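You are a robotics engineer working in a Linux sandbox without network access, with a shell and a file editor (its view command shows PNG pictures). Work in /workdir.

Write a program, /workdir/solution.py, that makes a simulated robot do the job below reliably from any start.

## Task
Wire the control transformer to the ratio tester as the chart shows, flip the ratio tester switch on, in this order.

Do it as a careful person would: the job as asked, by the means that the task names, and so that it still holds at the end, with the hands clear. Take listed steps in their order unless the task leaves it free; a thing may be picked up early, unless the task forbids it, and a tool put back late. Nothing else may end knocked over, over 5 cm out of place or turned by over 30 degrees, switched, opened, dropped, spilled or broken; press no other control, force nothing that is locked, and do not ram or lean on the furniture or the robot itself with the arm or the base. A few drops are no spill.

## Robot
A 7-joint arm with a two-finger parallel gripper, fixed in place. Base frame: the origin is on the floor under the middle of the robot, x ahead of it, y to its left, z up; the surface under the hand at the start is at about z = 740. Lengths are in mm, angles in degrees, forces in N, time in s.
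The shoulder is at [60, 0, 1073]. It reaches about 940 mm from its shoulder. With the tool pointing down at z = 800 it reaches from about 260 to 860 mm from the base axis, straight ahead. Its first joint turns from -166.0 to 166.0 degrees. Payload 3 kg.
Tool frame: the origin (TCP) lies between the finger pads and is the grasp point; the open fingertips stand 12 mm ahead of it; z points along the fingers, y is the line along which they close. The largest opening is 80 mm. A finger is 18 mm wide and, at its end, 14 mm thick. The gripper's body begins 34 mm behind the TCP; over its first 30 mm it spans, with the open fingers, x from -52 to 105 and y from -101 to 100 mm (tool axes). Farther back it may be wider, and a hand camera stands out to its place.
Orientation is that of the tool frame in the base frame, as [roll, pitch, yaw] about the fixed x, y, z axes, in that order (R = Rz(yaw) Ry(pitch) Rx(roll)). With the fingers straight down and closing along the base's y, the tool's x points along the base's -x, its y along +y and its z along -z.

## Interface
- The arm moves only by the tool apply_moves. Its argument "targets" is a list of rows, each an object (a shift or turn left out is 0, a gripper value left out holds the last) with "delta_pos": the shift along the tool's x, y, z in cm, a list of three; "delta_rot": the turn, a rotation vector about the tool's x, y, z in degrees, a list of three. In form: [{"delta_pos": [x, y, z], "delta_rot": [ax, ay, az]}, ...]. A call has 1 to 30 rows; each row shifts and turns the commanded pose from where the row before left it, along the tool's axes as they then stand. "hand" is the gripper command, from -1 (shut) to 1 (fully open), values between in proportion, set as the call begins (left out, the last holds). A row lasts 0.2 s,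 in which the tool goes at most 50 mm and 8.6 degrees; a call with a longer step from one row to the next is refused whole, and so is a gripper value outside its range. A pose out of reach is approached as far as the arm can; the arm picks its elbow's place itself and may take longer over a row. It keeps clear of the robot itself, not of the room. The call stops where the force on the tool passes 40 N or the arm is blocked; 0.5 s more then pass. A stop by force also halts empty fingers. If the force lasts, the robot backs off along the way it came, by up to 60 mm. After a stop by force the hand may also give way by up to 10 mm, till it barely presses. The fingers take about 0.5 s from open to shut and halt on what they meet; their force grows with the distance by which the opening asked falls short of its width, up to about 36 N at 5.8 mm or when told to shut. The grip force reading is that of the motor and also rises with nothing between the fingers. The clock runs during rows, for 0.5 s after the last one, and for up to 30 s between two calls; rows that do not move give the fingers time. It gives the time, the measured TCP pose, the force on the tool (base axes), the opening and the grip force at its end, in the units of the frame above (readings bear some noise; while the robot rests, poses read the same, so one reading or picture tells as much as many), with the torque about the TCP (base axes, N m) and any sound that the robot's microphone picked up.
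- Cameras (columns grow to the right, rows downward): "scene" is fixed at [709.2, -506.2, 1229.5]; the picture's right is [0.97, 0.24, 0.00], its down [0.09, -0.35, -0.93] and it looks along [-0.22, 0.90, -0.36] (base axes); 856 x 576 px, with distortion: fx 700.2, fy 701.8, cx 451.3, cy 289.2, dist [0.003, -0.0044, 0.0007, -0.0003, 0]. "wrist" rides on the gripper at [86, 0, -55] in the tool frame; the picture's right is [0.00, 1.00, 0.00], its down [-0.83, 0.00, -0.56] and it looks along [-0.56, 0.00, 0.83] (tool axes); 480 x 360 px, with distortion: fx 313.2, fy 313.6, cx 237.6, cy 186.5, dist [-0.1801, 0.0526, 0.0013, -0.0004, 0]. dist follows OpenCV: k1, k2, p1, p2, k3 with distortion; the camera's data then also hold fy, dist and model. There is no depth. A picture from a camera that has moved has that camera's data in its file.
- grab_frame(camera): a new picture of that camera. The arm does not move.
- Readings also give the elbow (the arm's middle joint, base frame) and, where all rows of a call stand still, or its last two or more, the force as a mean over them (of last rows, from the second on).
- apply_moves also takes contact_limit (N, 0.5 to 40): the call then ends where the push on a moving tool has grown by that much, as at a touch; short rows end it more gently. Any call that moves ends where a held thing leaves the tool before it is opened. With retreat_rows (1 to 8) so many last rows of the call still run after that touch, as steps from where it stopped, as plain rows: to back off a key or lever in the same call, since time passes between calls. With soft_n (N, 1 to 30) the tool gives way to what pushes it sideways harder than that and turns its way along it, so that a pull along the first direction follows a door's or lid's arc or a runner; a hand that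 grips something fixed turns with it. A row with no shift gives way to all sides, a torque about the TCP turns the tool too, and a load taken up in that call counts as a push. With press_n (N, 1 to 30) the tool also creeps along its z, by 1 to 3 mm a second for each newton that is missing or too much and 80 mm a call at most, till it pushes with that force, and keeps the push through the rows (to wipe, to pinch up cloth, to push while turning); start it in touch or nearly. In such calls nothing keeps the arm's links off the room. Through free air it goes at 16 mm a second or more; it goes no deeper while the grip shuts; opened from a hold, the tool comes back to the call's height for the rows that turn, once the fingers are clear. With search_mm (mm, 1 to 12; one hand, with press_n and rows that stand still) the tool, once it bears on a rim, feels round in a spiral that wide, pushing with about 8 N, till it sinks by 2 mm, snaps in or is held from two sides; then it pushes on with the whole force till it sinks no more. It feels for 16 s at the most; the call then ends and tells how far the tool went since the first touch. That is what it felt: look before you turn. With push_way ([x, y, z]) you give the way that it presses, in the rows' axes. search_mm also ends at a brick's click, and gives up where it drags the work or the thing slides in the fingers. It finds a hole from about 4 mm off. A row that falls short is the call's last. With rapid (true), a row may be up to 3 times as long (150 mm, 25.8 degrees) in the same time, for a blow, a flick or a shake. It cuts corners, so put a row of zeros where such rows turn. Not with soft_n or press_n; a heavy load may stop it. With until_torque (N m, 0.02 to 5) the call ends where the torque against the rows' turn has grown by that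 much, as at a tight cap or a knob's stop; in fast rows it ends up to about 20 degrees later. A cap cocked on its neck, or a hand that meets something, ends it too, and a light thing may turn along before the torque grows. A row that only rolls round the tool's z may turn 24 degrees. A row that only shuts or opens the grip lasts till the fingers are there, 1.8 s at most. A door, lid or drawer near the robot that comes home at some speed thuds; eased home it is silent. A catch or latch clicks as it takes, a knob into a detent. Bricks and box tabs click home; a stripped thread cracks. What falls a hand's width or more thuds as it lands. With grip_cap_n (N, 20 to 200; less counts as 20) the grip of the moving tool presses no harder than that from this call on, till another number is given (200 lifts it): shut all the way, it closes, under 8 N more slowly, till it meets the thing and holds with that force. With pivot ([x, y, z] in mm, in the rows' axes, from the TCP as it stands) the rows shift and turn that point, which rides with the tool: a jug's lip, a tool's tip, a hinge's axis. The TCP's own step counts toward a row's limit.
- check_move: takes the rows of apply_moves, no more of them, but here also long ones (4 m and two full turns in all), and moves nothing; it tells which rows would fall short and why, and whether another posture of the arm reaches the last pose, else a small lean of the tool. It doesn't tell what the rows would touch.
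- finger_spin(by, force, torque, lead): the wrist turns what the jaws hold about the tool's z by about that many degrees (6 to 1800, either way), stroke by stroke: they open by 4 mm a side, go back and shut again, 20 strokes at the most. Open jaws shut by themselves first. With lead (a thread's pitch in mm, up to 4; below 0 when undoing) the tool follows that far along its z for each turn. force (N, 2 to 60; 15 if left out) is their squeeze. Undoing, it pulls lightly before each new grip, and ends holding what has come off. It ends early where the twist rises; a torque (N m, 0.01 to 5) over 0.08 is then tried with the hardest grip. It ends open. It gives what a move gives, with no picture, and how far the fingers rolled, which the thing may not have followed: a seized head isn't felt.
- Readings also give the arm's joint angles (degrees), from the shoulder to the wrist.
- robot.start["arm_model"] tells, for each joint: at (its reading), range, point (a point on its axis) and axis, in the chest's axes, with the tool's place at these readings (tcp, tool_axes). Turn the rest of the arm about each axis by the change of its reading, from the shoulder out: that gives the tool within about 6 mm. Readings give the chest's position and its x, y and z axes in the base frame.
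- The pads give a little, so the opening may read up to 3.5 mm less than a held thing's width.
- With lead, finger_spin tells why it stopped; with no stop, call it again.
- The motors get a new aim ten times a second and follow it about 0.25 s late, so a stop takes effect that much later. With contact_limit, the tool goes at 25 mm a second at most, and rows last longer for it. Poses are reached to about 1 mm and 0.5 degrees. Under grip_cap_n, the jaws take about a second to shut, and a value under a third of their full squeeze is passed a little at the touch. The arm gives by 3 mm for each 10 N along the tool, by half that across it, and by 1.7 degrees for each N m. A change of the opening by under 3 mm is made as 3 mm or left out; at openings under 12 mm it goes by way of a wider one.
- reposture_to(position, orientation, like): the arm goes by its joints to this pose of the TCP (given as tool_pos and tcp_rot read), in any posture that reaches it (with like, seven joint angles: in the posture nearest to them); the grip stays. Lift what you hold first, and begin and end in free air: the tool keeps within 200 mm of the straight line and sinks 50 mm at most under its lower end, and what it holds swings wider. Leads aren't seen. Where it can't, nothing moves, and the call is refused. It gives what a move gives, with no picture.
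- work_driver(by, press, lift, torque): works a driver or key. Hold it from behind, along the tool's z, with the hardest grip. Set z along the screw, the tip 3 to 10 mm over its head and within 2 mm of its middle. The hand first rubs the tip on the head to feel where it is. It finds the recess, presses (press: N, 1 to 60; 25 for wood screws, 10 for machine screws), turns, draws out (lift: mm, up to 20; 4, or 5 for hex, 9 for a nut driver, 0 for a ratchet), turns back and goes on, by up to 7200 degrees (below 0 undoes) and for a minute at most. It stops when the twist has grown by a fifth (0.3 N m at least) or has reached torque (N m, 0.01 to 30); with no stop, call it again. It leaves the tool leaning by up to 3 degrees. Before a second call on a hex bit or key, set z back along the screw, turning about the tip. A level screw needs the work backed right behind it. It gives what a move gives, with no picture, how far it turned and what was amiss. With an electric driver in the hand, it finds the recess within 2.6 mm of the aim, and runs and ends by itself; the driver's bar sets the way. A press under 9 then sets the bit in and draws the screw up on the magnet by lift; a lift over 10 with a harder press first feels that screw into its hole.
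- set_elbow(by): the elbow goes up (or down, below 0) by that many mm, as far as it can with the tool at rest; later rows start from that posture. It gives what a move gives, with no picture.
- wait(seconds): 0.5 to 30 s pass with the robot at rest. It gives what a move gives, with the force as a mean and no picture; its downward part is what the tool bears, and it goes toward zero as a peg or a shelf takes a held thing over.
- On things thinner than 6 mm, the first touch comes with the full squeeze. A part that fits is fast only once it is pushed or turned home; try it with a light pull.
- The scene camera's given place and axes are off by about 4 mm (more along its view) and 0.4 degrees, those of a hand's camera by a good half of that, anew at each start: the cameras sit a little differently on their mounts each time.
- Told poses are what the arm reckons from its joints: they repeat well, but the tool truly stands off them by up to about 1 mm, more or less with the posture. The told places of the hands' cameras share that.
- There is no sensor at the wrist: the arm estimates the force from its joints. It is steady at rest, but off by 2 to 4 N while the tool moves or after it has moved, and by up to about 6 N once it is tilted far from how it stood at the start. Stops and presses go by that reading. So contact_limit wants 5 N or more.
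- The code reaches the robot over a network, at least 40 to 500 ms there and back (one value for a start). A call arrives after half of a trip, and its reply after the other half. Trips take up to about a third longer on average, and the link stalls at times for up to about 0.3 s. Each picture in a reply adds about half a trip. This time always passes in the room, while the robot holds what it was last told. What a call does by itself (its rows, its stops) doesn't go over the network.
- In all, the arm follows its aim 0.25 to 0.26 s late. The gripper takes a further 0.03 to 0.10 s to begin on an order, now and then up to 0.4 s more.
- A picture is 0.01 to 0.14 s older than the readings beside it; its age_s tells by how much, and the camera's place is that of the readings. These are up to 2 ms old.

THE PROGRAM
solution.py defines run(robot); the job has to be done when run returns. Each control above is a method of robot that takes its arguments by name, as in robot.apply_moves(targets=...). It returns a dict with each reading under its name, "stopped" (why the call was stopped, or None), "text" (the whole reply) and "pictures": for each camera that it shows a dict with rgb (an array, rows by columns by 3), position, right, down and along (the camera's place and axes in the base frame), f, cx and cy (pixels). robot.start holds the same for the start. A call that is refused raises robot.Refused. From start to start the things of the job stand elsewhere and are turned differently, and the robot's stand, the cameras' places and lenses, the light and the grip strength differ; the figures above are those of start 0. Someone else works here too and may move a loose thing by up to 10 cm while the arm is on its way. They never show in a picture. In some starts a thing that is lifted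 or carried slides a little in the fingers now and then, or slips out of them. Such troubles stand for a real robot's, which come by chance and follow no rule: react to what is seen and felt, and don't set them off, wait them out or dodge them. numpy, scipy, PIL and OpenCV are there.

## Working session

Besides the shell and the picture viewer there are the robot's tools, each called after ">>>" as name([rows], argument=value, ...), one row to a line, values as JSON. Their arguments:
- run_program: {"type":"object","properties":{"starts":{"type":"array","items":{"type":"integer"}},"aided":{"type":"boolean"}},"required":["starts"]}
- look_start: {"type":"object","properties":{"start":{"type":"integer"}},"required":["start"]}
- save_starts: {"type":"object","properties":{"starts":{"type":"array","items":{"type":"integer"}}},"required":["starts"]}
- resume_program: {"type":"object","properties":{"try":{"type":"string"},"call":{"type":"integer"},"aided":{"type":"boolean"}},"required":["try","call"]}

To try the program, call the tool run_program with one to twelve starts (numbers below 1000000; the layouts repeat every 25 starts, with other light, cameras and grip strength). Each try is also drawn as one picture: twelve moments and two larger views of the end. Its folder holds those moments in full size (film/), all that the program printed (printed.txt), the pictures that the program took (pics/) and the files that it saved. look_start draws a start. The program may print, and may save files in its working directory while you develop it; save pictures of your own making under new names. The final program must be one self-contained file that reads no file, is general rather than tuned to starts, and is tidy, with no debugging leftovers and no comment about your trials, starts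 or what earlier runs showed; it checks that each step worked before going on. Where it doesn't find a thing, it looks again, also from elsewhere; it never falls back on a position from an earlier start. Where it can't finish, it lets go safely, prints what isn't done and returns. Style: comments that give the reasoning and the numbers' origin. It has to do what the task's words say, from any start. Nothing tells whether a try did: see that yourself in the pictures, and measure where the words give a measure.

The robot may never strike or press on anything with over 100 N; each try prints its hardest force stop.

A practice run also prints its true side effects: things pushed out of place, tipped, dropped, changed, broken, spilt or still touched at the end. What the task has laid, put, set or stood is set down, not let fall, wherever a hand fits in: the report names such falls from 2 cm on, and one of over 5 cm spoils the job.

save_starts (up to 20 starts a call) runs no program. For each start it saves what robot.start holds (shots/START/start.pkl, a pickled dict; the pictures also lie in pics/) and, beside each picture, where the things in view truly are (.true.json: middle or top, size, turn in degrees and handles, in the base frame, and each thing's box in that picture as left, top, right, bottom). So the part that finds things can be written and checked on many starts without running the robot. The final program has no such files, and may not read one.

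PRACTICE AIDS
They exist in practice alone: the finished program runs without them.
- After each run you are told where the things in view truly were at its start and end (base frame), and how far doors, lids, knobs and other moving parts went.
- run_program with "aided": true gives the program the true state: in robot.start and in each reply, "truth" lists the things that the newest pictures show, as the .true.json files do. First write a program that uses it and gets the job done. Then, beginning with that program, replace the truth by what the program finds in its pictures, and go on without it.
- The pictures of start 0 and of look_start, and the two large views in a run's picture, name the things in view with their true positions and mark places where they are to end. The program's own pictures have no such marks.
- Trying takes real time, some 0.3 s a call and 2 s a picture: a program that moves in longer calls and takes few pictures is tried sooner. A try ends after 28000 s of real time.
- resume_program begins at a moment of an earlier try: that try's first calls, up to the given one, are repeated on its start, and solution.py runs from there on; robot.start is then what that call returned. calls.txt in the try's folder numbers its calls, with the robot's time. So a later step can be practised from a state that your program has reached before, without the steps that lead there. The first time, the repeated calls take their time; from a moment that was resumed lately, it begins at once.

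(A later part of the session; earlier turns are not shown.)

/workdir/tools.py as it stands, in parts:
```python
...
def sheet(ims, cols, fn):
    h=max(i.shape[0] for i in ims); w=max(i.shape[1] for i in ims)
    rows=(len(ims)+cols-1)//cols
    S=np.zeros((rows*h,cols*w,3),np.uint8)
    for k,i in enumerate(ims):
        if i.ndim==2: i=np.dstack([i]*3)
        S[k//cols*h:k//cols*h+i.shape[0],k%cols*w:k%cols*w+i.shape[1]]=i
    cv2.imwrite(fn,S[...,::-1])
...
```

>>> run_program(starts=[25,26,27,28,29,30,31,32,33,34,35,36], aided=true)

```text
start 25: the program ran to its end; ended at 24 s after 19 calls; force stops 0; side effects: none; picture: runs/007_start25/film.png
truly, at the start (base frame, mm): red test lead middle [673.0, 88.0, 742.0]; red plug middle [695.0, 225.0, 746.0], turned -19.0 degrees; red plug middle [742.0, 208.0, 746.0], turned -19.0 degrees; black test lead middle [77.0, 614.0, 742.0]; black plug middle [183.0, 702.0, 746.0], turned -61.0 degrees; black plug middle [208.0, 658.0, 746.0], turned -61.0 degrees; yellow test lead middle [780.0, 214.0, 742.0]; yellow plug middle [860.0, 325.0, 746.0], turned -81.0 degrees; yellow plug middle [868.0, 275.0, 746.0], turned -81.0 degrees; blue test lead middle [244.0, 631.0, 742.0]; blue plug middle [310.0, 755.0, 746.0], turned -44.0 degrees; blue plug middle [346.0, 720.0, 746.0], turned -44.0 degrees; ratio tester switch middle [502.0, 531.0, 862.0], turned to -25.0 degrees (shut -25.0, open 25.0); control transformer middle [610.0, 379.0, 802.0], turned -39.0 degrees
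truly, at the end (base frame, mm): red test lead middle [673.0, 88.0, 742.0]; red plug middle [695.0, 225.0, 746.0], turned -19.0 degrees; red plug middle [742.0, 208.0, 746.0], turned -19.0 degrees; black test lead middle [77.0, 614.0, 742.0]; black plug middle [183.0, 702.0, 746.0], turned -61.0 degrees; black plug middle [208.0, 658.0, 746.0], turned -61.0 degrees; yellow test lead middle [780.0, 214.0, 742.0]; yellow plug middle [860.0, 325.0, 746.0], turned -81.0 degrees; yellow plug middle [868.0, 275.0, 746.0], turned -81.0 degrees; blue test lead middle [244.0, 631.0, 742.0]; blue plug middle [310.0, 755.0, 746.0], turned -44.0 degrees; blue plug middle [346.0, 720.0, 746.0], turned -44.0 degrees; ratio tester switch middle [502.0, 531.0, 862.0], turned to -25.0 degrees (shut -25.0, open 25.0); control transformer middle [610.0, 379.0, 802.0], turned -39.0 degrees
truly, parts that move: ratio tester switch turns from -25 (shut) to 25 (open) degrees: -25 at the start, -25 to -25 on the way, -25 at the end
[]

start 26: the program ran to its end; ended at 27 s after 19 calls; force stops 0; side effects: none; picture: runs/007_start26/film.png
truly, at the start (base frame, mm): red test lead middle [534.0, -48.0, 742.0]; red plug middle [567.0, 86.0, 746.0], turned -24.0 degrees; red plug middle [613.0, 65.0, 746.0], turned -24.0 degrees; black test lead middle [69.0, 530.0, 742.0]; black plug middle [72.0, 668.0, 746.0], turned -12.0 degrees; black plug middle [121.0, 658.0, 746.0], turned -12.0 degrees; yellow test lead middle [673.0, 40.0, 742.0]; yellow plug middle [732.0, 164.0, 746.0], turned -36.0 degrees; yellow plug middle [773.0, 135.0, 746.0], turned -36.0 degrees; blue test lead middle [181.0, 437.0, 742.0]; blue plug middle [217.0, 570.0, 746.0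], turned -26.0 degrees; blue plug middle [262.0, 548.0, 746.0], turned -26.0 degrees; ratio tester switch middle [432.0, 460.0, 862.0], turned to -25.0 degrees (shut -25.0, open 25.0)
truly, at the end (base frame, mm): red test lead middle [534.0, -48.0, 742.0]; red plug middle [567.0, 86.0, 746.0], turned -24.0 degrees; red plug middle [613.0, 65.0, 746.0], turned -24.0 degrees; black test lead middle [69.0, 530.0, 742.0]; yellow test lead middle [673.0, 40.0, 742.0]; yellow plug middle [732.0, 164.0, 746.0], turned -36.0 degrees; yellow plug middle [773.0, 135.0, 746.0], turned -36.0 degrees; blue test lead middle [181.0, 437.0, 742.0]; blue plug middle [262.0, 548.0, 746.0], turned -26.0 degrees; ratio tester switch middle [432.0, 460.0, 862.0], turned to -25.0 degrees (shut -25.0, open 25.0); control transformer middle [539.0, 271.0, 802.0], turned -64.0 degrees
truly, parts that move: ratio tester switch turns from -25 (shut) to 25 (open) degrees: -25 at the start, -25 to -25 on the way, -25 at the end
[]

start 27: the program ran to its end; ended at 24 s after 19 calls; force stops 0; side effects: none; picture: runs/007_start27/film.png
truly, at the start (base frame, mm): red test lead middle [556.0, 115.0, 742.0]; red plug middle [608.0, 243.0, 746.0], turned -33.0 degrees; red plug middle [650.0, 216.0, 746.0], turned -33.0 degrees; black test lead middle [175.0, 669.0, 742.0]; black plug middle [243.0, 738.0, 746.0], turned -9.0 degrees; black plug middle [292.0, 730.0, 746.0], turned -9.0 degrees; yellow test lead middle [579.0, -86.0, 742.0]; yellow plug middle [588.0, 52.0, 746.0], turned -14.0 degrees; yellow plug middle [637.0, 39.0, 746.0], turned -14.0 degrees; blue test lead middle [121.0, 520.0, 742.0]; blue plug middle [174.0, 647.0, 746.0], turned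 -33.0 degrees; blue plug middle [216.0, 620.0, 746.0], turned -33.0 degrees; ratio tester switch middle [396.0, 495.0, 862.0], turned to -25.0 degrees (shut -25.0, open 25.0); control transformer middle [547.0, 384.0, 802.0], turned -43.0 degrees
truly, at the end (base frame, mm): red test lead middle [556.0, 115.0, 742.0]; black test lead middle [175.0, 669.0, 742.0]; black plug middle [243.0, 738.0, 746.0], turned -9.0 degrees; black plug middle [292.0, 730.0, 746.0], turned -9.0 degrees; yellow test lead middle [579.0, -86.0, 742.0]; yellow plug middle [588.0, 52.0, 746.0], turned -14.0 degrees; yellow plug middle [637.0, 39.0, 746.0], turned -14.0 degrees; blue test lead middle [121.0, 520.0, 742.0]; blue plug middle [174.0, 647.0, 746.0], turned -33.0 degrees; blue plug middle [216.0, 620.0, 746.0], turned -33.0 degrees; ratio tester switch middle [396.0, 495.0, 862.0], turned to -25.0 degrees (shut -25.0, open 25.0); control transformer middle [547.0, 384.0, 802.0], turned -43.0 degrees
truly, parts that move: ratio tester switch turns from -25 (shut) to 25 (open) degrees: -25 at the start, -25 to -25 on the way, -25 at the end
[]

start 28: the program ran to its end; ended at 27 s after 19 calls; force stops 0; side effects: none; picture: runs/007_start28/film.png
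truly, at the start (base frame, mm): red test lead middle [383.0, -224.0, 742.0]; red plug middle [516.0, -190.0, 746.0], turned -86.0 degrees; red plug middle [520.0, -240.0, 746.0], turned -86.0 degrees; black test lead middle [558.0, 402.0, 744.0]; black plug middle [677.0, 467.0, 746.0], turned -74.0 degrees; black plug middle [697.0, 420.0, 746.0], turned -73.0 degrees; yellow test lead middle [502.0, -294.0, 742.0]; yellow plug middle [643.0, -310.0, 746.0], turned -118.0 degrees; yellow plug middle [619.0, -354.0, 746.0], turned -118.0 degrees; blue test lead middle [452.0, 372.0, 742.0]; blue plug middle [586.0, 404.0, 746.0], turned -87.0 degrees; blue plug middle [589.0, 354.0, 746.0], turned -85.0 degrees; ratio tester switch middle [631.0, 170.0, 862.0], turned to -25.0 degrees (shut -25.0, open 25.0)
truly, at the end (base frame, mm): red test lead middle [383.0, -224.0, 742.0]; black test lead middle [558.0, 402.0, 744.0]; black plug middle [677.0, 467.0, 746.0], turned -74.0 degrees; black plug middle [697.0, 420.0, 746.0], turned -73.0 degrees; yellow test lead middle [502.0, -294.0, 742.0]; yellow plug middle [643.0, -310.0, 746.0], turned -118.0 degrees; yellow plug middle [619.0, -354.0, 746.0], turned -118.0 degrees; blue test lead middle [452.0, 372.0, 742.0]; blue plug middle [586.0, 404.0, 746.0], turned -87.0 degrees; blue plug middle [589.0, 354.0, 746.0], turned -85.0 degrees; ratio tester switch middle [631.0, 170.0, 862.0], turned to -25.0 degrees (shut -25.0, open 25.0); control transformer middle [652.0, -51.0, 802.0], turned -97.0 degrees
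truly, parts that move: ratio tester switch turns from -25 (shut) to 25 (open) degrees: -25 at the start, -25 to -25 on the way, -25 at the end
[]

start 29: the program ran to its end; ended at 25 s after 19 calls; force stops 0; side effects: none; picture: runs/007_start29/film.png
truly, at the start (base frame, mm): red test lead middle [547.0, -274.0, 742.0]; red plug middle [688.0, -285.0, 746.0], turned -62.0 degrees; black test lead middle [554.0, 508.0, 742.0]; black plug middle [682.0, 557.0, 746.0], turned -79.0 degrees; black plug middle [692.0, 508.0, 746.0], turned -79.0 degrees; yellow test lead middle [342.0, -377.0, 742.0]; yellow plug middle [452.0, -294.0, 746.0], turned -63.0 degrees; yellow plug middle [474.0, -339.0, 746.0], turned -64.0 degrees; blue test lead middle [389.0, 279.0, 742.0]; blue plug middle [517.0, 329.0, 746.0], turned -79.0 degrees; blue plug middle [527.0, 280.0, 746.0], turned -79.0 degrees; ratio tester switch middle [630.0, 170.0, 862.0], turned to -25.0 degrees (shut -25.0, open 25.0)
truly, at the end (base frame, mm): red test lead middle [547.0, -274.0, 742.0]; black test lead middle [554.0, 508.0, 742.0]; black plug middle [682.0, 557.0, 746.0], turned -79.0 degrees; black plug middle [692.0, 508.0, 746.0], turned -79.0 degrees; yellow test lead middle [342.0, -377.0, 742.0]; yellow plug middle [452.0, -294.0, 746.0], turned -63.0 degrees; yellow plug middle [474.0, -339.0, 746.0], turned -64.0 degrees; blue test lead middle [389.0, 279.0, 742.0]; blue plug middle [517.0, 329.0, 746.0], turned -79.0 degrees; blue plug middle [527.0, 280.0, 746.0], turned -79.0 degrees; ratio tester switch middle [630.0, 170.0, 862.0], turned to -25.0 degrees (shut -25.0, open 25.0); control transformer middle [611.0, -11.0, 802.0], turned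 -96.0 degrees
truly, parts that move: ratio tester switch turns from -25 (shut) to 25 (open) degrees: -25 at the start, -25 to -25 on the way, -25 at the end
[]

start 30: the program ran to its end; ended at 24 s after 19 calls; force stops 0; side effects: none; picture: runs/007_start30/film.png
truly, at the start (base frame, mm): red test lead middle [572.0, -206.0, 742.0]; red plug middle [710.0, -193.0, 746.0], turned -95.0 degrees; red plug middle [705.0, -243.0, 746.0], turned -95.0 degrees; black test lead middle [451.0, 508.0, 742.0]; black plug middle [588.0, 526.0, 746.0], turned -93.0 degrees; black plug middle [585.0, 476.0, 746.0], turned -93.0 degrees; yellow test lead middle [448.0, -311.0, 742.0]; yellow plug middle [586.0, -320.0, 746.0], turned -104.0 degrees; yellow plug middle [574.0, -368.0, 746.0], turned -104.0 degrees; blue test lead middle [360.0, 398.0, 742.0]; blue plug middle [498.0, 390.0, 746.0], turned -103.0 degrees; blue plug middle [487.0, 342.0, 746.0], turned -103.0 degrees; ratio tester switch middle [631.0, 170.0, 862.0], turned to -25.0 degrees (shut -25.0, open 25.0)
truly, at the end (base frame, mm): red test lead middle [572.0, -206.0, 742.0]; red plug middle [705.0, -243.0, 746.0], turned -95.0 degrees; black test lead middle [451.0, 508.0, 742.0]; black plug middle [588.0, 526.0, 746.0], turned -93.0 degrees; black plug middle [585.0, 476.0, 746.0], turned -93.0 degrees; yellow test lead middle [448.0, -311.0, 742.0]; yellow plug middle [586.0, -320.0, 746.0], turned -104.0 degrees; yellow plug middle [574.0, -368.0, 746.0], turned -104.0 degrees; blue test lead middle [360.0, 398.0, 742.0]; blue plug middle [498.0, 390.0, 746.0], turned -103.0 degrees; blue plug middle [487.0, 342.0, 746.0], turned -103.0 degrees; ratio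 tester switch middle [631.0, 170.0, 862.0], turned to -25.0 degrees (shut -25.0, open 25.0); control transformer middle [722.0, -40.0, 802.0], turned -95.0 degrees
truly, parts that move: ratio tester switch turns from -25 (shut) to 25 (open) degrees: -25 at the start, -25 to -25 on the way, -25 at the end
[]

start 31: the program ran to its end; ended at 28 s after 19 calls; force stops 0; side effects: none; picture: runs/007_start31/film.png
truly, at the start (base frame, mm): red test lead middle [714.0, 265.0, 742.0]; red plug middle [772.0, 373.0, 746.0], turned -17.0 degrees; red plug middle [820.0, 358.0, 746.0], turned -17.0 degrees; black test lead middle [-3.0, 721.0, 742.0]; black plug middle [111.0, 799.0, 746.0], turned -66.0 degrees; black plug middle [131.0, 753.0, 746.0], turned -66.0 degrees; yellow test lead middle [567.0, 103.0, 742.0]; yellow plug middle [672.0, 191.0, 746.0], turned -60.0 degrees; yellow plug middle [697.0, 148.0, 746.0], turned -61.0 degrees; blue test lead middle [70.0, 604.0, 742.0]; blue plug middle [201.0, 646.0, 746.0], turned -83.0 degrees; blue plug middle [207.0, 596.0, 746.0], turned -83.0 degrees; ratio tester switch middle [431.0, 602.0, 862.0], turned to -25.0 degrees (shut -25.0, open 25.0)
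truly, at the end (base frame, mm): red test lead middle [714.0, 265.0, 742.0]; red plug middle [772.0, 373.0, 746.0], turned -17.0 degrees; red plug middle [820.0, 358.0, 746.0], turned -17.0 degrees; black test lead middle [-3.0, 721.0, 742.0]; yellow test lead middle [567.0, 103.0, 742.0]; yellow plug middle [672.0, 191.0, 746.0], turned -60.0 degrees; yellow plug middle [697.0, 148.0, 746.0], turned -61.0 degrees; blue test lead middle [70.0, 604.0, 742.0]; blue plug middle [201.0, 646.0, 746.0], turned -83.0 degrees; blue plug middle [207.0, 596.0, 746.0], turned -83.0 degrees; ratio tester switch middle [431.0, 602.0, 862.0], turned to -25.0 degrees (shut -25.0, open 25.0); control transformer middle [563.0, 450.0, 802.0], turned -67.0 degrees
truly, parts that move: ratio tester switch turns from -25 (shut) to 25 (open) degrees: -25 at the start, -25 to -25 on the way, -25 at the end
[]

start 32: the program ran to its end; ended at 27 s after 19 calls; force stops 0; side effects: none; picture: runs/007_start32/film.png
truly, at the start (base frame, mm): red test lead middle [705.0, 58.0, 744.0]; red plug middle [708.0, 198.0, 747.0], turned -12.0 degrees; red plug middle [757.0, 184.0, 747.0], turned -11.0 degrees; black test lead middle [63.0, 582.0, 742.0]; black plug middle [114.0, 710.0, 746.0], turned -32.0 degrees; black plug middle [156.0, 683.0, 746.0], turned -32.0 degrees; yellow test lead middle [734.0, 98.0, 743.0]; yellow plug middle [838.0, 189.0, 746.0], turned -60.0 degrees; yellow plug middle [863.0, 145.0, 746.0], turned -57.0 degrees; blue test lead middle [221.0, 474.0, 742.0]; blue plug middle [303.0, 584.0, 746.0], turned -47.0 degrees; blue plug middle [337.0, 548.0, 746.0], turned -47.0 degrees; ratio tester switch middle [502.0, 531.0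, 862.0], turned to -25.0 degrees (shut -25.0, open 25.0)
truly, at the end (base frame, mm): red test lead middle [705.0, 58.0, 744.0]; red plug middle [708.0, 198.0, 747.0], turned -12.0 degrees; red plug middle [757.0, 184.0, 747.0], turned -11.0 degrees; black test lead middle [63.0, 582.0, 742.0]; yellow test lead middle [734.0, 98.0, 743.0]; yellow plug middle [838.0, 189.0, 746.0], turned -60.0 degrees; yellow plug middle [863.0, 145.0, 746.0], turned -57.0 degrees; blue test lead middle [221.0, 474.0, 742.0]; blue plug middle [303.0, 584.0, 746.0], turned -47.0 degrees; blue plug middle [337.0, 548.0, 746.0], turned -47.0 degrees; ratio tester switch middle [502.0, 531.0, 862.0], turned to -25.0 degrees (shut -25.0, open 25.0); control transformer middle [595.0, 365.0, 802.0], turned -74.0 degrees
truly, parts that move: ratio tester switch turns from -25 (shut) to 25 (open) degrees: -25 at the start, -25 to -25 on the way, -25 at the end
[]

start 33: the program ran to its end; ended at 27 s after 19 calls; force stops 0; side effects: none; picture: runs/007_start33/film.png
truly, at the start (base frame, mm): red test lead middle [546.0, 152.0, 742.0]; red plug middle [574.0, 287.0, 746.0], turned -22.0 degrees; red plug middle [621.0, 268.0, 746.0], turned -22.0 degrees; black test lead middle [220.0, 699.0, 742.0]; black plug middle [269.0, 829.0, 746.0], turned -31.0 degrees; black plug middle [312.0, 803.0, 746.0], turned -31.0 degrees; yellow test lead middle [747.0, 164.0, 742.0]; yellow plug middle [818.0, 282.0, 746.0], turned -41.0 degrees; yellow plug middle [856.0, 249.0, 746.0], turned -41.0 degrees; blue test lead middle [337.0, 614.0, 742.0]; blue plug middle [362.0, 744.0, 746.0], turned -11.0 degrees; blue plug middle [411.0, 735.0, 746.0],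 turned -11.0 degrees; ratio tester switch middle [502.0, 531.0, 862.0], turned to -25.0 degrees (shut -25.0, open 25.0)
truly, at the end (base frame, mm): red test lead middle [546.0, 152.0, 742.0]; black test lead middle [220.0, 699.0, 742.0]; black plug middle [269.0, 829.0, 746.0], turned -31.0 degrees; black plug middle [312.0, 803.0, 746.0], turned -31.0 degrees; yellow test lead middle [747.0, 164.0, 742.0]; yellow plug middle [818.0, 282.0, 746.0], turned -41.0 degrees; yellow plug middle [856.0, 249.0, 746.0], turned -41.0 degrees; blue test lead middle [337.0, 614.0, 742.0]; blue plug middle [362.0, 744.0, 746.0], turned -11.0 degrees; blue plug middle [411.0, 735.0, 746.0], turned -11.0 degrees; ratio tester switch middle [502.0, 531.0, 862.0], turned to -25.0 degrees (shut -25.0, open 25.0); control transformer middle [697.0, 453.0, 802.0], turned -45.0 degrees
truly, parts that move: ratio tester switch turns from -25 (shut) to 25 (open) degrees: -25 at the start, -25 to -25 on the way, -25 at the end
[]

start 34: the program ran to its end; ended at 26 s after 19 calls; force stops 0; side effects: none; picture: runs/007_start34/film.png
truly, at the start (base frame, mm): red test lead middle [686.0, 133.0, 742.0]; red plug middle [716.0, 267.0, 746.0], turned -23.0 degrees; red plug middle [762.0, 248.0, 746.0], turned -23.0 degrees; black test lead middle [164.0, 725.0, 742.0]; black plug middle [279.0, 803.0, 746.0], turned -66.0 degrees; black plug middle [299.0, 757.0, 746.0], turned -66.0 degrees; yellow test lead middle [751.0, 71.0, 742.0]; yellow plug middle [794.0, 202.0, 746.0], turned -28.0 degrees; yellow plug middle [838.0, 179.0, 746.0], turned -28.0 degrees; blue test lead middle [303.0, 541.0, 742.0]; blue plug middle [312.0, 679.0, 746.0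], turned -14.0 degrees; blue plug middle [361.0, 667.0, 746.0], turned -14.0 degrees; ratio tester switch middle [538.0, 566.0, 862.0], turned to -25.0 degrees (shut -25.0, open 25.0)
truly, at the end (base frame, mm): red test lead middle [686.0, 133.0, 742.0]; red plug middle [716.0, 267.0, 746.0], turned -23.0 degrees; red plug middle [762.0, 248.0, 746.0], turned -23.0 degrees; black test lead middle [164.0, 725.0, 742.0]; yellow test lead middle [751.0, 71.0, 742.0]; yellow plug middle [794.0, 202.0, 746.0], turned -28.0 degrees; yellow plug middle [838.0, 179.0, 746.0], turned -28.0 degrees; blue test lead middle [303.0, 541.0, 742.0]; blue plug middle [361.0, 667.0, 746.0], turned -14.0 degrees; ratio tester switch middle [538.0, 566.0, 862.0], turned to -25.0 degrees (shut -25.0, open 25.0); control transformer middle [698.0, 477.0, 802.0], turned -36.0 degrees
truly, parts that move: ratio tester switch turns from -25 (shut) to 25 (open) degrees: -25 at the start, -25 to -25 on the way, -25 at the end
[]

start 35: the program ran to its end; ended at 32 s after 19 calls; force stops 0; side effects: none; picture: runs/007_start35/film.png
truly, at the start (base frame, mm): red test lead middle [523.0, 137.0, 742.0]; red plug middle [528.0, 275.0, 746.0], turned -12.0 degrees; red plug middle [577.0, 264.0, 746.0], turned -12.0 degrees; black test lead middle [18.0, 659.0, 742.0]; black plug middle [58.0, 791.0, 746.0], turned -27.0 degrees; black plug middle [103.0, 768.0, 746.0], turned -27.0 degrees; yellow test lead middle [729.0, 123.0, 742.0]; yellow plug middle [730.0, 261.0, 746.0], turned -11.0 degrees; yellow plug middle [780.0, 252.0, 746.0], turned -11.0 degrees; blue test lead middle [44.0, 551.0, 740.0]; blue plug middle [112.0, 672.0, 746.0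], turned -40.0 degrees; blue plug middle [150.0, 640.0, 746.0], turned -40.0 degrees; ratio tester switch middle [396.0, 637.0, 862.0], turned to -25.0 degrees (shut -25.0, open 25.0)
truly, at the end (base frame, mm): red test lead middle [523.0, 137.0, 742.0]; black test lead middle [18.0, 659.0, 742.0]; black plug middle [58.0, 791.0, 746.0], turned -27.0 degrees; black plug middle [103.0, 768.0, 746.0], turned -27.0 degrees; yellow plug middle [730.0, 261.0, 746.0], turned -11.0 degrees; yellow plug middle [780.0, 252.0, 746.0], turned -11.0 degrees; blue test lead middle [44.0, 551.0, 740.0]; blue plug middle [112.0, 672.0, 746.0], turned -40.0 degrees; blue plug middle [150.0, 640.0, 746.0], turned -40.0 degrees; ratio tester switch middle [396.0, 637.0, 862.0], turned to -25.0 degrees (shut -25.0, open 25.0); control transformer middle [500.0, 483.0, 802.0], turned -36.0 degrees
truly, parts that move: ratio tester switch turns from -25 (shut) to 25 (open) degrees: -25 at the start, -25 to -25 on the way, -25 at the end
[]

start 36: the program ran to its end; ended at 29 s after 19 calls; force stops 0; side effects: none; picture: runs/007_start36/film.png
truly, at the start (base frame, mm): red test lead middle [451.0, 195.0, 742.0]; red plug middle [549.0, 292.0, 747.0], turned -55.0 degrees; red plug middle [577.0, 251.0, 746.0], turned -55.0 degrees; black test lead middle [-44.0, 681.0, 742.0]; black plug middle [81.0, 740.0, 746.0], turned -75.0 degrees; black plug middle [94.0, 692.0, 746.0], turned -75.0 degrees; yellow test lead middle [616.0, 316.0, 742.0]; yellow plug middle [742.0, 373.0, 746.0], turned -76.0 degrees; yellow plug middle [754.0, 324.0, 746.0], turned -76.0 degrees; blue test lead middle [181.0, 714.0, 742.0]; blue plug middle [265.0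, 827.0, 746.0], turned -55.0 degrees; blue plug middle [294.0, 786.0, 746.0], turned -55.0 degrees; ratio tester switch middle [431.0, 602.0, 862.0], turned to -25.0 degrees (shut -25.0, open 25.0)
truly, at the end (base frame, mm): red test lead middle [451.0, 195.0, 742.0]; red plug middle [549.0, 292.0, 747.0], turned -55.0 degrees; red plug middle [577.0, 251.0, 746.0], turned -55.0 degrees; yellow test lead middle [616.0, 316.0, 742.0]; yellow plug middle [742.0, 373.0, 746.0], turned -76.0 degrees; yellow plug middle [754.0, 324.0, 746.0], turned -76.0 degrees; blue test lead middle [181.0, 714.0, 742.0]; blue plug middle [265.0, 827.0, 746.0], turned -55.0 degrees; blue plug middle [294.0, 786.0, 746.0], turned -55.0 degrees; ratio tester switch middle [431.0, 602.0, 862.0], turned to -25.0 degrees (shut -25.0, open 25.0); control transformer middle [625.0, 526.0, 802.0], turned -70.0 degrees
truly, parts that move: ratio tester switch turns from -25 (shut) to 25 (open) degrees: -25 at the start, -25 to -25 on the way, -25 at the end
[]
```

```bash
cd /workdir; ls runs
```

```text
003_start3
004_start3
005_start3
006_start3
007_start25
007_start26
007_start27
007_start28
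007_start29
007_start30
007_start31
007_start32
007_start33
007_start34
007_start35
007_start36
```

>>> run_program(starts=[37,38,39,40,41,42,43,44,45,46,47,49], aided=true)

```text
start 37: the program ran to its end; ended at 34 s after 19 calls; force stops 0; side effects: none; picture: runs/008_start37/film.png
truly, at the start (base frame, mm): red test lead middle [477.0, 90.0, 742.0]; red plug middle [548.0, 208.0, 746.0], turned -41.0 degrees; red plug middle [586.0, 175.0, 746.0], turned -41.0 degrees; black test lead middle [-84.0, 694.0, 742.0]; black plug middle [46.0, 740.0, 746.0], turned -81.0 degrees; black plug middle [54.0, 691.0, 746.0], turned -81.0 degrees; yellow test lead middle [683.0, 117.0, 742.0]; yellow plug middle [696.0, 254.0, 746.0], turned -16.0 degrees; yellow plug middle [744.0, 241.0, 746.0], turned -16.0 degrees; blue test lead middle [138.0, 732.0, 742.0]; blue plug middle [236.0, 831.0, 746.0], turned -80.0 degrees; blue plug middle [245.0, 781.0, 746.0], turned -80.0 degrees; ratio tester switch middle [396.0, 566.0, 862.0], turned to -25.0 degrees (shut -25.0, open 25.0)
truly, at the end (base frame, mm): red test lead middle [477.0, 90.0, 742.0]; red plug middle [548.0, 208.0, 746.0], turned -41.0 degrees; red plug middle [586.0, 175.0, 746.0], turned -41.0 degrees; black test lead middle [-84.0, 694.0, 742.0]; yellow test lead middle [683.0, 117.0, 742.0]; yellow plug middle [696.0, 254.0, 746.0], turned -16.0 degrees; yellow plug middle [744.0, 241.0, 746.0], turned -16.0 degrees; blue test lead middle [138.0, 732.0, 742.0]; blue plug middle [236.0, 831.0, 746.0], turned -80.0 degrees; blue plug middle [245.0, 781.0, 746.0], turned -80.0 degrees; ratio tester switch middle [396.0, 566.0, 862.0], turned to -25.0 degrees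 (shut -25.0, open 25.0); control transformer middle [546.0, 434.0, 802.0], turned -53.0 degrees
truly, parts that move: ratio tester switch turns from -25 (shut) to 25 (open) degrees: -25 at the start, -25 to -25 on the way, -25 at the end
[]

start 38: the program ran to its end; ended at 28 s after 19 calls; force stops 0; side effects: none; picture: runs/008_start38/film.png
truly, at the start (base frame, mm): red test lead middle [480.0, 105.0, 742.0]; red plug middle [512.0, 239.0, 746.0], turned -24.0 degrees; red plug middle [558.0, 218.0, 746.0], turned -24.0 degrees; black test lead middle [-77.0, 635.0, 742.0]; black plug middle [52.0, 685.0, 746.0], turned -79.0 degrees; black plug middle [61.0, 636.0, 746.0], turned -79.0 degrees; yellow test lead middle [679.0, 155.0, 742.0]; yellow plug middle [796.0, 228.0, 746.0], turned -69.0 degrees; yellow plug middle [815.0, 181.0, 746.0], turned -69.0 degrees; blue test lead middle [189.0, 480.0, 742.0]; blue plug middle [219.0, 615.0, 746.0], turned -23.0 degrees; blue plug middle [265.0, 596.0, 746.0], turned -23.0 degrees; ratio tester switch middle [432.0, 531.0, 862.0], turned to -25.0 degrees (shut -25.0, open 25.0)
truly, at the end (base frame, mm): red test lead middle [480.0, 105.0, 742.0]; red plug middle [512.0, 239.0, 746.0], turned -24.0 degrees; red plug middle [558.0, 218.0, 746.0], turned -24.0 degrees; black test lead middle [-77.0, 635.0, 742.0]; black plug middle [52.0, 685.0, 746.0], turned -79.0 degrees; black plug middle [61.0, 636.0, 746.0], turned -79.0 degrees; yellow test lead middle [679.0, 155.0, 742.0]; yellow plug middle [796.0, 228.0, 746.0], turned -69.0 degrees; yellow plug middle [815.0, 181.0, 746.0], turned -69.0 degrees; blue test lead middle [189.0, 480.0, 742.0]; blue plug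 middle [219.0, 615.0, 746.0], turned -23.0 degrees; blue plug middle [265.0, 596.0, 746.0], turned -23.0 degrees; ratio tester switch middle [432.0, 531.0, 862.0], turned to -25.0 degrees (shut -25.0, open 25.0); control transformer middle [636.0, 421.0, 802.0], turned -59.0 degrees
truly, parts that move: ratio tester switch turns from -25 (shut) to 25 (open) degrees: -25 at the start, -25 to -25 on the way, -25 at the end
[]

start 39: the program ran to its end; ended at 26 s after 19 calls; force stops 0; side effects: none; picture: runs/008_start39/film.png
truly, at the start (base frame, mm): red test lead middle [474.0, 244.0, 742.0]; red plug middle [603.0, 292.0, 746.0], turned -80.0 degrees; red plug middle [612.0, 243.0, 746.0], turned -80.0 degrees; black test lead middle [94.0, 728.0, 742.0]; black plug middle [202.0, 814.0, 746.0], turned -62.0 degrees; black plug middle [226.0, 770.0, 746.0], turned -62.0 degrees; yellow test lead middle [775.0, 228.0, 742.0]; yellow plug middle [832.0, 354.0, 746.0], turned -35.0 degrees; yellow plug middle [873.0, 326.0, 746.0], turned -35.0 degrees; blue test lead middle [252.0, 708.0, 742.0]; blue plug middle [370.0, 779.0, 746.0], turned -69.0 degrees; blue plug middle [388.0, 732.0, 746.0], turned -69.0 degrees; ratio tester switch middle [538.0, 566.0, 862.0], turned to -25.0 degrees (shut -25.0, open 25.0)
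truly, at the end (base frame, mm): red test lead middle [474.0, 244.0, 742.0]; red plug middle [603.0, 292.0, 746.0], turned -80.0 degrees; red plug middle [612.0, 243.0, 746.0], turned -80.0 degrees; black test lead middle [94.0, 728.0, 742.0]; black plug middle [202.0, 814.0, 746.0], turned -62.0 degrees; yellow test lead middle [775.0, 228.0, 742.0]; yellow plug middle [832.0, 354.0, 746.0], turned -35.0 degrees; yellow plug middle [873.0, 326.0, 746.0], turned -35.0 degrees; blue test lead middle [252.0, 708.0, 742.0]; blue plug middle [370.0, 779.0, 746.0], turned -69.0 degrees; blue plug middle [388.0, 732.0, 746.0], turned -69.0 degrees; ratio tester switch middle [538.0, 566.0, 862.0], turned to -25.0 degrees (shut -25.0, open 25.0); control transformer middle [695.0, 436.0, 802.0], turned -81.0 degrees
truly, parts that move: ratio tester switch turns from -25 (shut) to 25 (open) degrees: -25 at the start, -25 to -25 on the way, -25 at the end
[]

start 40: the program ran to its end; ended at 25 s after 19 calls; force stops 0; side effects: none; picture: runs/008_start40/film.png
truly, at the start (base frame, mm): red test lead middle [569.0, -23.0, 742.0]; red plug middle [646.0, 91.0, 746.0], turned -44.0 degrees; red plug middle [681.0, 56.0, 746.0], turned -44.0 degrees; black test lead middle [208.0, 642.0, 742.0]; black plug middle [284.0, 757.0, 746.0], turned -44.0 degrees; black plug middle [320.0, 723.0, 746.0], turned -44.0 degrees; yellow test lead middle [708.0, 68.0, 742.0]; yellow plug middle [750.0, 195.0, 746.0], turned -69.0 degrees; yellow plug middle [768.0, 149.0, 746.0], turned -69.0 degrees; blue test lead middle [162.0, 435.0, 742.0]; blue plug middle [252.0, 540.0, 746.0], turned -51.0 degrees; blue plug middle [283.0, 501.0, 746.0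], turned -51.0 degrees; ratio tester switch middle [502.0, 460.0, 862.0], turned to -25.0 degrees (shut -25.0, open 25.0); control transformer middle [609.0, 330.0, 802.0], turned -60.0 degrees
truly, at the end (base frame, mm): black test lead middle [208.0, 642.0, 742.0]; black plug middle [284.0, 757.0, 746.0], turned -44.0 degrees; black plug middle [320.0, 723.0, 746.0], turned -44.0 degrees; yellow test lead middle [708.0, 68.0, 742.0]; yellow plug middle [750.0, 195.0, 746.0], turned -69.0 degrees; yellow plug middle [768.0, 149.0, 746.0], turned -69.0 degrees; blue test lead middle [162.0, 435.0, 742.0]; blue plug middle [252.0, 540.0, 746.0], turned -51.0 degrees; blue plug middle [283.0, 501.0, 746.0], turned -51.0 degrees; ratio tester switch middle [502.0, 460.0, 862.0], turned to -25.0 degrees (shut -25.0, open 25.0); control transformer middle [609.0, 330.0, 802.0], turned -60.0 degrees
truly, parts that move: ratio tester switch turns from -25 (shut) to 25 (open) degrees: -25 at the start, -25 to -25 on the way, -25 at the end
[]

start 41: the program ran to its end; ended at 29 s after 19 calls; force stops 0; side effects: none; picture: runs/008_start41/film.png
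truly, at the start (base frame, mm): red test lead middle [630.0, 220.0, 742.0]; red plug middle [666.0, 342.0, 746.0], turned -10.0 degrees; red plug middle [716.0, 333.0, 746.0], turned -10.0 degrees; black test lead middle [21.0, 664.0, 742.0]; black plug middle [111.0, 769.0, 746.0], turned -51.0 degrees; black plug middle [142.0, 730.0, 746.0], turned -51.0 degrees; yellow test lead middle [602.0, 107.0, 742.0]; yellow plug middle [697.0, 207.0, 746.0], turned -54.0 degrees; yellow plug middle [726.0, 167.0, 746.0], turned -54.0 degrees; blue test lead middle [164.0, 409.0, 742.0]; blue plug middle [178.0, 546.0, 746.0], turned -16.0 degrees; blue plug middle [226.0, 532.0, 746.0], turned -16.0 degrees; ratio tester switch middle [396.0, 566.0, 862.0], turned to -25.0 degrees (shut -25.0, open 25.0); control transformer middle [458.0, 393.0, 802.0], turned -66.0 degrees
truly, at the end (base frame, mm): red test lead middle [630.0, 220.0, 742.0]; red plug middle [666.0, 342.0, 746.0], turned -10.0 degrees; red plug middle [716.0, 333.0, 746.0], turned -10.0 degrees; black test lead middle [21.0, 664.0, 742.0]; black plug middle [111.0, 769.0, 746.0], turned -51.0 degrees; black plug middle [142.0, 730.0, 746.0], turned -51.0 degrees; yellow test lead middle [602.0, 107.0, 742.0]; yellow plug middle [697.0, 207.0, 746.0], turned -54.0 degrees; yellow plug middle [726.0, 167.0, 746.0], turned -54.0 degrees; blue test lead middle [164.0, 409.0, 742.0]; blue plug middle [178.0, 546.0, 746.0], turned -16.0 degrees; blue plug middle [226.0, 532.0, 746.0], turned -16.0 degrees; ratio tester switch middle [396.0, 566.0, 862.0], turned to -25.0 degrees (shut -25.0, open 25.0); control transformer middle [458.0, 393.0, 802.0], turned -66.0 degrees
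truly, parts that move: ratio tester switch turns from -25 (shut) to 25 (open) degrees: -25 at the start, -25 to -25 on the way, -25 at the end
[]

start 42: the program ran to its end; ended at 30 s after 19 calls; force stops 0; side effects: none; picture: runs/008_start42/film.png
truly, at the start (base frame, mm): red test lead middle [596.0, 77.0, 742.0]; red plug middle [680.0, 185.0, 746.0], turned -48.0 degrees; red plug middle [714.0, 150.0, 746.0], turned -52.0 degrees; black test lead middle [89.0, 699.0, 742.0]; black plug middle [207.0, 770.0, 746.0], turned -69.0 degrees; black plug middle [225.0, 724.0, 746.0], turned -69.0 degrees; yellow test lead middle [555.0, -5.0, 742.0]; yellow plug middle [623.0, 109.0, 746.0], turned -46.0 degrees; yellow plug middle [670.0, 79.0, 746.0], turned -46.0 degrees; blue test lead middle [216.0, 662.0, 742.0]; blue plug middle [308.0, 768.0, 746.0], turned -60.0 degrees; blue plug middle [333.0, 725.0, 746.0], turned -60.0 degrees; ratio tester switch middle [467.0, 495.0, 862.0], turned to -25.0 degrees (shut -25.0, open 25.0)
truly, at the end (base frame, mm): black test lead middle [89.0, 699.0, 742.0]; black plug middle [207.0, 770.0, 746.0], turned -69.0 degrees; black plug middle [225.0, 724.0, 746.0], turned -69.0 degrees; blue test lead middle [216.0, 662.0, 742.0]; blue plug middle [308.0, 768.0, 746.0], turned -60.0 degrees; blue plug middle [333.0, 725.0, 746.0], turned -60.0 degrees; ratio tester switch middle [467.0, 495.0, 862.0], turned to -25.0 degrees (shut -25.0, open 25.0); control transformer middle [593.0, 368.0, 802.0], turned -66.0 degrees
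truly, parts that move: ratio tester switch turns from -25 (shut) to 25 (open) degrees: -25 at the start, -25 to -25 on the way, -25 at the end
[]

start 43: the program ran to its end; ended at 19 s after 15 calls; force stops 0; side effects: none; picture: runs/008_start43/film.png
truly, at the start (base frame, mm): red test lead middle [475.0, 102.0, 742.0]; red plug middle [559.0, 211.0, 746.0], turned -48.0 degrees; red plug middle [592.0, 174.0, 746.0], turned -48.0 degrees; black test lead middle [59.0, 765.0, 742.0]; black plug middle [174.0, 841.0, 746.0], turned -67.0 degrees; black plug middle [194.0, 795.0, 746.0], turned -67.0 degrees; yellow test lead middle [612.0, 287.0, 742.0]; yellow plug middle [743.0, 327.0, 746.0], turned -83.0 degrees; yellow plug middle [749.0, 278.0, 746.0], turned -83.0 degrees; blue test lead middle [130.0, 467.0, 742.0]; blue plug middle [176.0, 597.0, 746.0], turned -30.0 degrees; blue plug middle [220.0, 572.0, 746.0], turned -30.0 degrees; ratio tester switch middle [396.0, 566.0, 862.0], turned to -25.0 degrees (shut -25.0, open 25.0)
truly, at the end (base frame, mm): red test lead middle [475.0, 102.0, 742.0]; red plug middle [559.0, 211.0, 746.0], turned -48.0 degrees; red plug middle [592.0, 174.0, 746.0], turned -48.0 degrees; black test lead middle [59.0, 765.0, 742.0]; black plug middle [174.0, 841.0, 746.0], turned -67.0 degrees; black plug middle [194.0, 795.0, 746.0], turned -67.0 degrees; yellow test lead middle [612.0, 287.0, 742.0]; yellow plug middle [743.0, 327.0, 746.0], turned -83.0 degrees; yellow plug middle [749.0, 278.0, 746.0], turned -83.0 degrees; blue test lead middle [130.0, 467.0, 742.0]; blue plug middle [176.0, 597.0, 746.0], turned -30.0 degrees; blue plug middle [220.0, 572.0, 746.0], turned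 -30.0 degrees; ratio tester switch middle [396.0, 566.0, 862.0], turned to -25.0 degrees (shut -25.0, open 25.0); control transformer middle [510.0, 421.0, 802.0], turned -76.0 degrees
truly, parts that move: ratio tester switch turns from -25 (shut) to 25 (open) degrees: -25 at the start, -25 to -25 on the way, -25 at the end
['no ik']

start 44: the program ran to its end; ended at 31 s after 19 calls; force stops 0; side effects: none; picture: runs/008_start44/film.png
truly, at the start (base frame, mm): red test lead middle [768.0, 169.0, 742.0]; red plug middle [797.0, 305.0, 746.0], turned -23.0 degrees; red plug middle [843.0, 284.0, 746.0], turned -23.0 degrees; black test lead middle [176.0, 698.0, 742.0]; black plug middle [259.0, 808.0, 746.0], turned -48.0 degrees; black plug middle [293.0, 771.0, 746.0], turned -48.0 degrees; yellow test lead middle [768.0, 32.0, 742.0]; yellow plug middle [866.0, 134.0, 746.0], turned -48.0 degrees; yellow plug middle [874.0, 105.0, 746.0], turned -56.0 degrees; blue test lead middle [204.0, 560.0, 742.0]; blue plug middle [271.0, 681.0, 746.0], turned -39.0 degrees; blue plug middle [310.0, 649.0, 746.0], turned -39.0 degrees; ratio tester switch middle [502.0, 531.0, 862.0], turned to -25.0 degrees (shut -25.0, open 25.0); control transformer middle [633.0, 364.0, 802.0], turned -52.0 degrees
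truly, at the end (base frame, mm): red test lead middle [768.0, 169.0, 742.0]; black test lead middle [176.0, 698.0, 742.0]; black plug middle [259.0, 808.0, 746.0], turned -48.0 degrees; black plug middle [293.0, 771.0, 746.0], turned -48.0 degrees; yellow test lead middle [768.0, 32.0, 742.0]; blue test lead middle [204.0, 560.0, 742.0]; blue plug middle [271.0, 681.0, 746.0], turned -39.0 degrees; blue plug middle [310.0, 649.0, 746.0], turned -39.0 degrees; ratio tester switch middle [502.0, 531.0, 862.0], turned to -25.0 degrees (shut -25.0, open 25.0); control transformer middle [633.0, 364.0, 802.0], turned -52.0 degrees
truly, parts that move: ratio tester switch turns from -25 (shut) to 25 (open) degrees: -25 at the start, -25 to -25 on the way, -25 at the end
[]

start 45: the program ran to its end; ended at 34 s after 19 calls; force stops 0; side effects: none; picture: runs/008_start45/film.png
truly, at the start (base frame, mm): red test lead middle [564.0, 57.0, 742.0]; red plug middle [648.0, 166.0, 746.0], turned -48.0 degrees; red plug middle [681.0, 129.0, 746.0], turned -48.0 degrees; black test lead middle [96.0, 660.0, 742.0]; black plug middle [161.0, 782.0, 746.0], turned -39.0 degrees; black plug middle [200.0, 751.0, 746.0], turned -39.0 degrees; yellow test lead middle [792.0, 113.0, 742.0]; yellow plug middle [854.0, 236.0, 746.0], turned -37.0 degrees; yellow plug middle [894.0, 206.0, 746.0], turned -37.0 degrees; blue test lead middle [234.0, 385.0, 742.0]; blue plug middle [283.0, 514.0, 746.0], turned -31.0 degrees; blue plug middle [325.0, 488.0, 746.0], turned -31.0 degrees; ratio tester switch middle [467.0, 495.0, 862.0], turned to -25.0 degrees (shut -25.0, open 25.0)
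truly, at the end (base frame, mm): red test lead middle [564.0, 57.0, 742.0]; red plug middle [648.0, 166.0, 746.0], turned -48.0 degrees; red plug middle [681.0, 129.0, 746.0], turned -48.0 degrees; black test lead middle [96.0, 660.0, 742.0]; black plug middle [161.0, 782.0, 746.0], turned -39.0 degrees; black plug middle [200.0, 751.0, 746.0], turned -39.0 degrees; yellow test lead middle [792.0, 113.0, 742.0]; yellow plug middle [854.0, 236.0, 746.0], turned -37.0 degrees; yellow plug middle [894.0, 206.0, 746.0], turned -37.0 degrees; blue test lead middle [234.0, 385.0, 742.0]; blue plug middle [283.0, 514.0, 746.0], turned -31.0 degrees; blue plug middle [325.0, 488.0, 746.0], turned -31.0 degrees; ratio tester switch middle [467.0, 495.0, 862.0], turned to -25.0 degrees (shut -25.0, open 25.0); control transformer middle [681.0, 428.0, 802.0], turned -51.0 degrees
truly, parts that move: ratio tester switch turns from -25 (shut) to 25 (open) degrees: -25 at the start, -25 to -25 on the way, -25 at the end
[]

start 46: the program ran to its end; ended at 28 s after 19 calls; force stops 0; side effects: none; picture: runs/008_start46/film.png
truly, at the start (base frame, mm): red test lead middle [751.0, 101.0, 746.0]; red plug middle [757.0, 237.0, 746.0], turned -13.0 degrees; red plug middle [806.0, 226.0, 746.0], turned -13.0 degrees; black test lead middle [-50.0, 605.0, 742.0]; black plug middle [71.0, 672.0, 746.0], turned -72.0 degrees; black plug middle [87.0, 624.0, 746.0], turned -72.0 degrees; yellow test lead middle [587.0, 61.0, 742.0]; yellow plug middle [718.0, 104.0, 746.0], turned -82.0 degrees; yellow plug middle [724.0, 54.0, 746.0], turned -82.0 degrees; blue test lead middle [204.0, 560.0, 742.0]; blue plug middle [227.0, 696.0, 746.0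], turned -20.0 degrees; ratio tester switch middle [431.0, 460.0, 862.0], turned to -25.0 degrees (shut -25.0, open 25.0)
truly, at the end (base frame, mm): red test lead middle [751.0, 101.0, 746.0]; red plug middle [757.0, 237.0, 746.0], turned -13.0 degrees; red plug middle [806.0, 226.0, 746.0], turned -13.0 degrees; black test lead middle [-50.0, 605.0, 742.0]; black plug middle [71.0, 672.0, 746.0], turned -72.0 degrees; black plug middle [87.0, 624.0, 746.0], turned -72.0 degrees; yellow test lead middle [587.0, 61.0, 742.0]; yellow plug middle [718.0, 104.0, 746.0], turned -82.0 degrees; yellow plug middle [724.0, 54.0, 746.0], turned -82.0 degrees; blue test lead middle [204.0, 560.0, 742.0]; blue plug middle [227.0, 696.0, 746.0], turned -20.0 degrees; ratio tester switch middle [431.0, 460.0, 862.0], turned to -25.0 degrees (shut -25.0, open 25.0); control transformer middle [572.0, 346.0, 802.0], turned -56.0 degrees
truly, parts that move: ratio tester switch turns from -25 (shut) to 25 (open) degrees: -25 at the start, -25 to -25 on the way, -25 at the end
[]

start 47: the program ran to its end; ended at 28 s after 19 calls; force stops 0; side effects: none; picture: runs/008_start47/film.png
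truly, at the start (base frame, mm): red test lead middle [512.0, 84.0, 742.0]; red plug middle [515.0, 222.0, 746.0], turned -11.0 degrees; red plug middle [564.0, 212.0, 746.0], turned -11.0 degrees; black test lead middle [-65.0, 625.0, 742.0]; black plug middle [17.0, 736.0, 746.0], turned -47.0 degrees; black plug middle [51.0, 699.0, 746.0], turned -47.0 degrees; yellow test lead middle [580.0, 22.0, 742.0]; yellow plug middle [606.0, 157.0, 746.0], turned -21.0 degrees; yellow plug middle [652.0, 139.0, 746.0], turned -21.0 degrees; blue test lead middle [150.0, 616.0, 742.0]; blue plug middle [160.0, 753.0, 746.0], turned -15.0 degrees; blue plug middle [209.0, 741.0, 746.0], turned -15.0 degrees; ratio tester switch middle [396.0, 566.0, 862.0], turned to -25.0 degrees (shut -25.0, open 25.0)
truly, at the end (base frame, mm): red test lead middle [512.0, 84.0, 742.0]; red plug middle [515.0, 222.0, 746.0], turned -11.0 degrees; red plug middle [564.0, 212.0, 746.0], turned -11.0 degrees; black test lead middle [-65.0, 625.0, 742.0]; yellow test lead middle [580.0, 22.0, 742.0]; yellow plug middle [606.0, 157.0, 746.0], turned -21.0 degrees; yellow plug middle [652.0, 139.0, 746.0], turned -21.0 degrees; blue test lead middle [150.0, 616.0, 742.0]; blue plug middle [209.0, 741.0, 746.0], turned -15.0 degrees; ratio tester switch middle [396.0, 566.0, 862.0], turned to -25.0 degrees (shut -25.0, open 25.0); control transformer middle [568.0, 486.0, 802.0], turned -55.0 degrees
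truly, parts that move: ratio tester switch turns from -25 (shut) to 25 (open) degrees: -25 at the start, -25 to -25 on the way, -25 at the end
[]

start 49: the program ran to its end; ended at 27 s after 19 calls; force stops 0; side effects: none; picture: runs/008_start49/film.png
truly, at the start (base frame, mm): red test lead middle [598.0, 198.0, 742.0]; red plug middle [730.0, 239.0, 746.0], turned -83.0 degrees; red plug middle [736.0, 189.0, 746.0], turned -83.0 degrees; black test lead middle [184.0, 549.0, 742.0]; black plug middle [272.0, 655.0, 746.0], turned -50.0 degrees; black plug middle [304.0, 617.0, 746.0], turned -50.0 degrees; yellow test lead middle [779.0, 121.0, 742.0]; yellow plug middle [906.0, 175.0, 746.0], turned -78.0 degrees; yellow plug middle [917.0, 126.0, 746.0], turned -78.0 degrees; blue test lead middle [315.0, 729.0, 742.0]; blue plug middle [428.0, 802.0, 746.0], turned -65.0 degrees; blue plug middle [450.0, 757.0, 746.0], turned -65.0 degrees; ratio tester switch middle [573.0, 531.0, 862.0], turned to -25.0 degrees (shut -25.0, open 25.0)
truly, at the end (base frame, mm): red test lead middle [598.0, 198.0, 742.0]; red plug middle [730.0, 239.0, 746.0], turned -83.0 degrees; red plug middle [736.0, 189.0, 746.0], turned -83.0 degrees; black test lead middle [184.0, 549.0, 742.0]; black plug middle [272.0, 655.0, 746.0], turned -50.0 degrees; black plug middle [304.0, 617.0, 746.0], turned -50.0 degrees; yellow test lead middle [779.0, 121.0, 742.0]; yellow plug middle [906.0, 175.0, 746.0], turned -78.0 degrees; yellow plug middle [917.0, 126.0, 746.0], turned -78.0 degrees; blue test lead middle [315.0, 729.0, 742.0]; blue plug middle [428.0, 802.0, 746.0], turned -65.0 degrees; blue plug middle [450.0, 757.0, 746.0], turned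 -65.0 degrees; ratio tester switch middle [573.0, 531.0, 862.0], turned to -25.0 degrees (shut -25.0, open 25.0); control transformer middle [659.0, 375.0, 802.0], turned -58.0 degrees
truly, parts that move: ratio tester switch turns from -25 (shut) to 25 (open) degrees: -25 at the start, -25 to -25 on the way, -25 at the end
[]
```

```bash
cd /workdir; cat >> tools.py <<'E'
import glob
def survey_logs():
    return {int(f.split('start')[1].split('/')[0]):{r['tag']:r for r in pickle.load(open(f,'rb'))} for f in sorted(glob.glob('/workdir/runs/00[78]_start*/log.pkl'))}
E
python3 -c "
from tools import *
D=survey_logs()
sheet([cv2.resize(D[k]['both']['pictures']['wrist']['rgb'][::-1,::-1],(400,300),interpolation=cv2.INTER_AREA) for k in D if k in (25,26,30,32,33,34,35,36,39,40,41,42,43,45,47,49)],4,'v/a.png')
for k in D:
    T={}
    for r in D[k].values():
        for t in r['truth']: T[(t['name'],tuple(t['centre']))]=t
    T=list(T.values())
    sw=[t for t in T if 'switch' in t['name']][0]; tr=[t for t in T if 'transf' in t['name']][0]
    h=np.arctan2(sw['axis'][1],sw['axis'][0])-np.pi/2; f=np.array([np.cos(h),np.sin(h),0]); l=np.array([-f[1],f[0],0])
    o=np.array(sw['pivot'])-50*f+55*l; g=np.radians(tr['yaw']+90); ff=np.array([np.cos(g),np.sin(g),0]); ll=np.array([-ff[1],ff[0],0])
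    c=np.array(tr['centre'])-75*ff
    print(k%25,'yaw',round(np.degrees(g-h)),'left end',round((c+95*ll-o)@f),round((c+95*ll-o)@l))
"
```

```text
0 yaw 6 left end -75 -152
1 yaw -19 left end -57 -151
2 yaw 2 left end -10 -148
3 yaw -7 left end -1 -173
4 yaw -6 left end -44 -134
5 yaw -5 left end 66 -164
6 yaw -22 left end -7 -139
7 yaw -29 left end -31 -119
8 yaw 0 left end 49 -152
9 yaw 9 left end 2 -150
10 yaw 9 left end -83 -155
11 yaw -25 left end 96 -127
12 yaw -8 left end -8 -150
13 yaw -14 left end 58 -167
14 yaw -36 left end 55 -138
15 yaw -15 left end -24 -111
16 yaw -21 left end -74 -106
17 yaw -21 left end 3 -118
18 yaw -31 left end 3 -118
19 yaw -7 left end -48 -162
20 yaw -6 left end 79 -151
21 yaw -11 left end 4 -128
22 yaw -10 left end 48 -127
24 yaw -13 left end -61 -117
```

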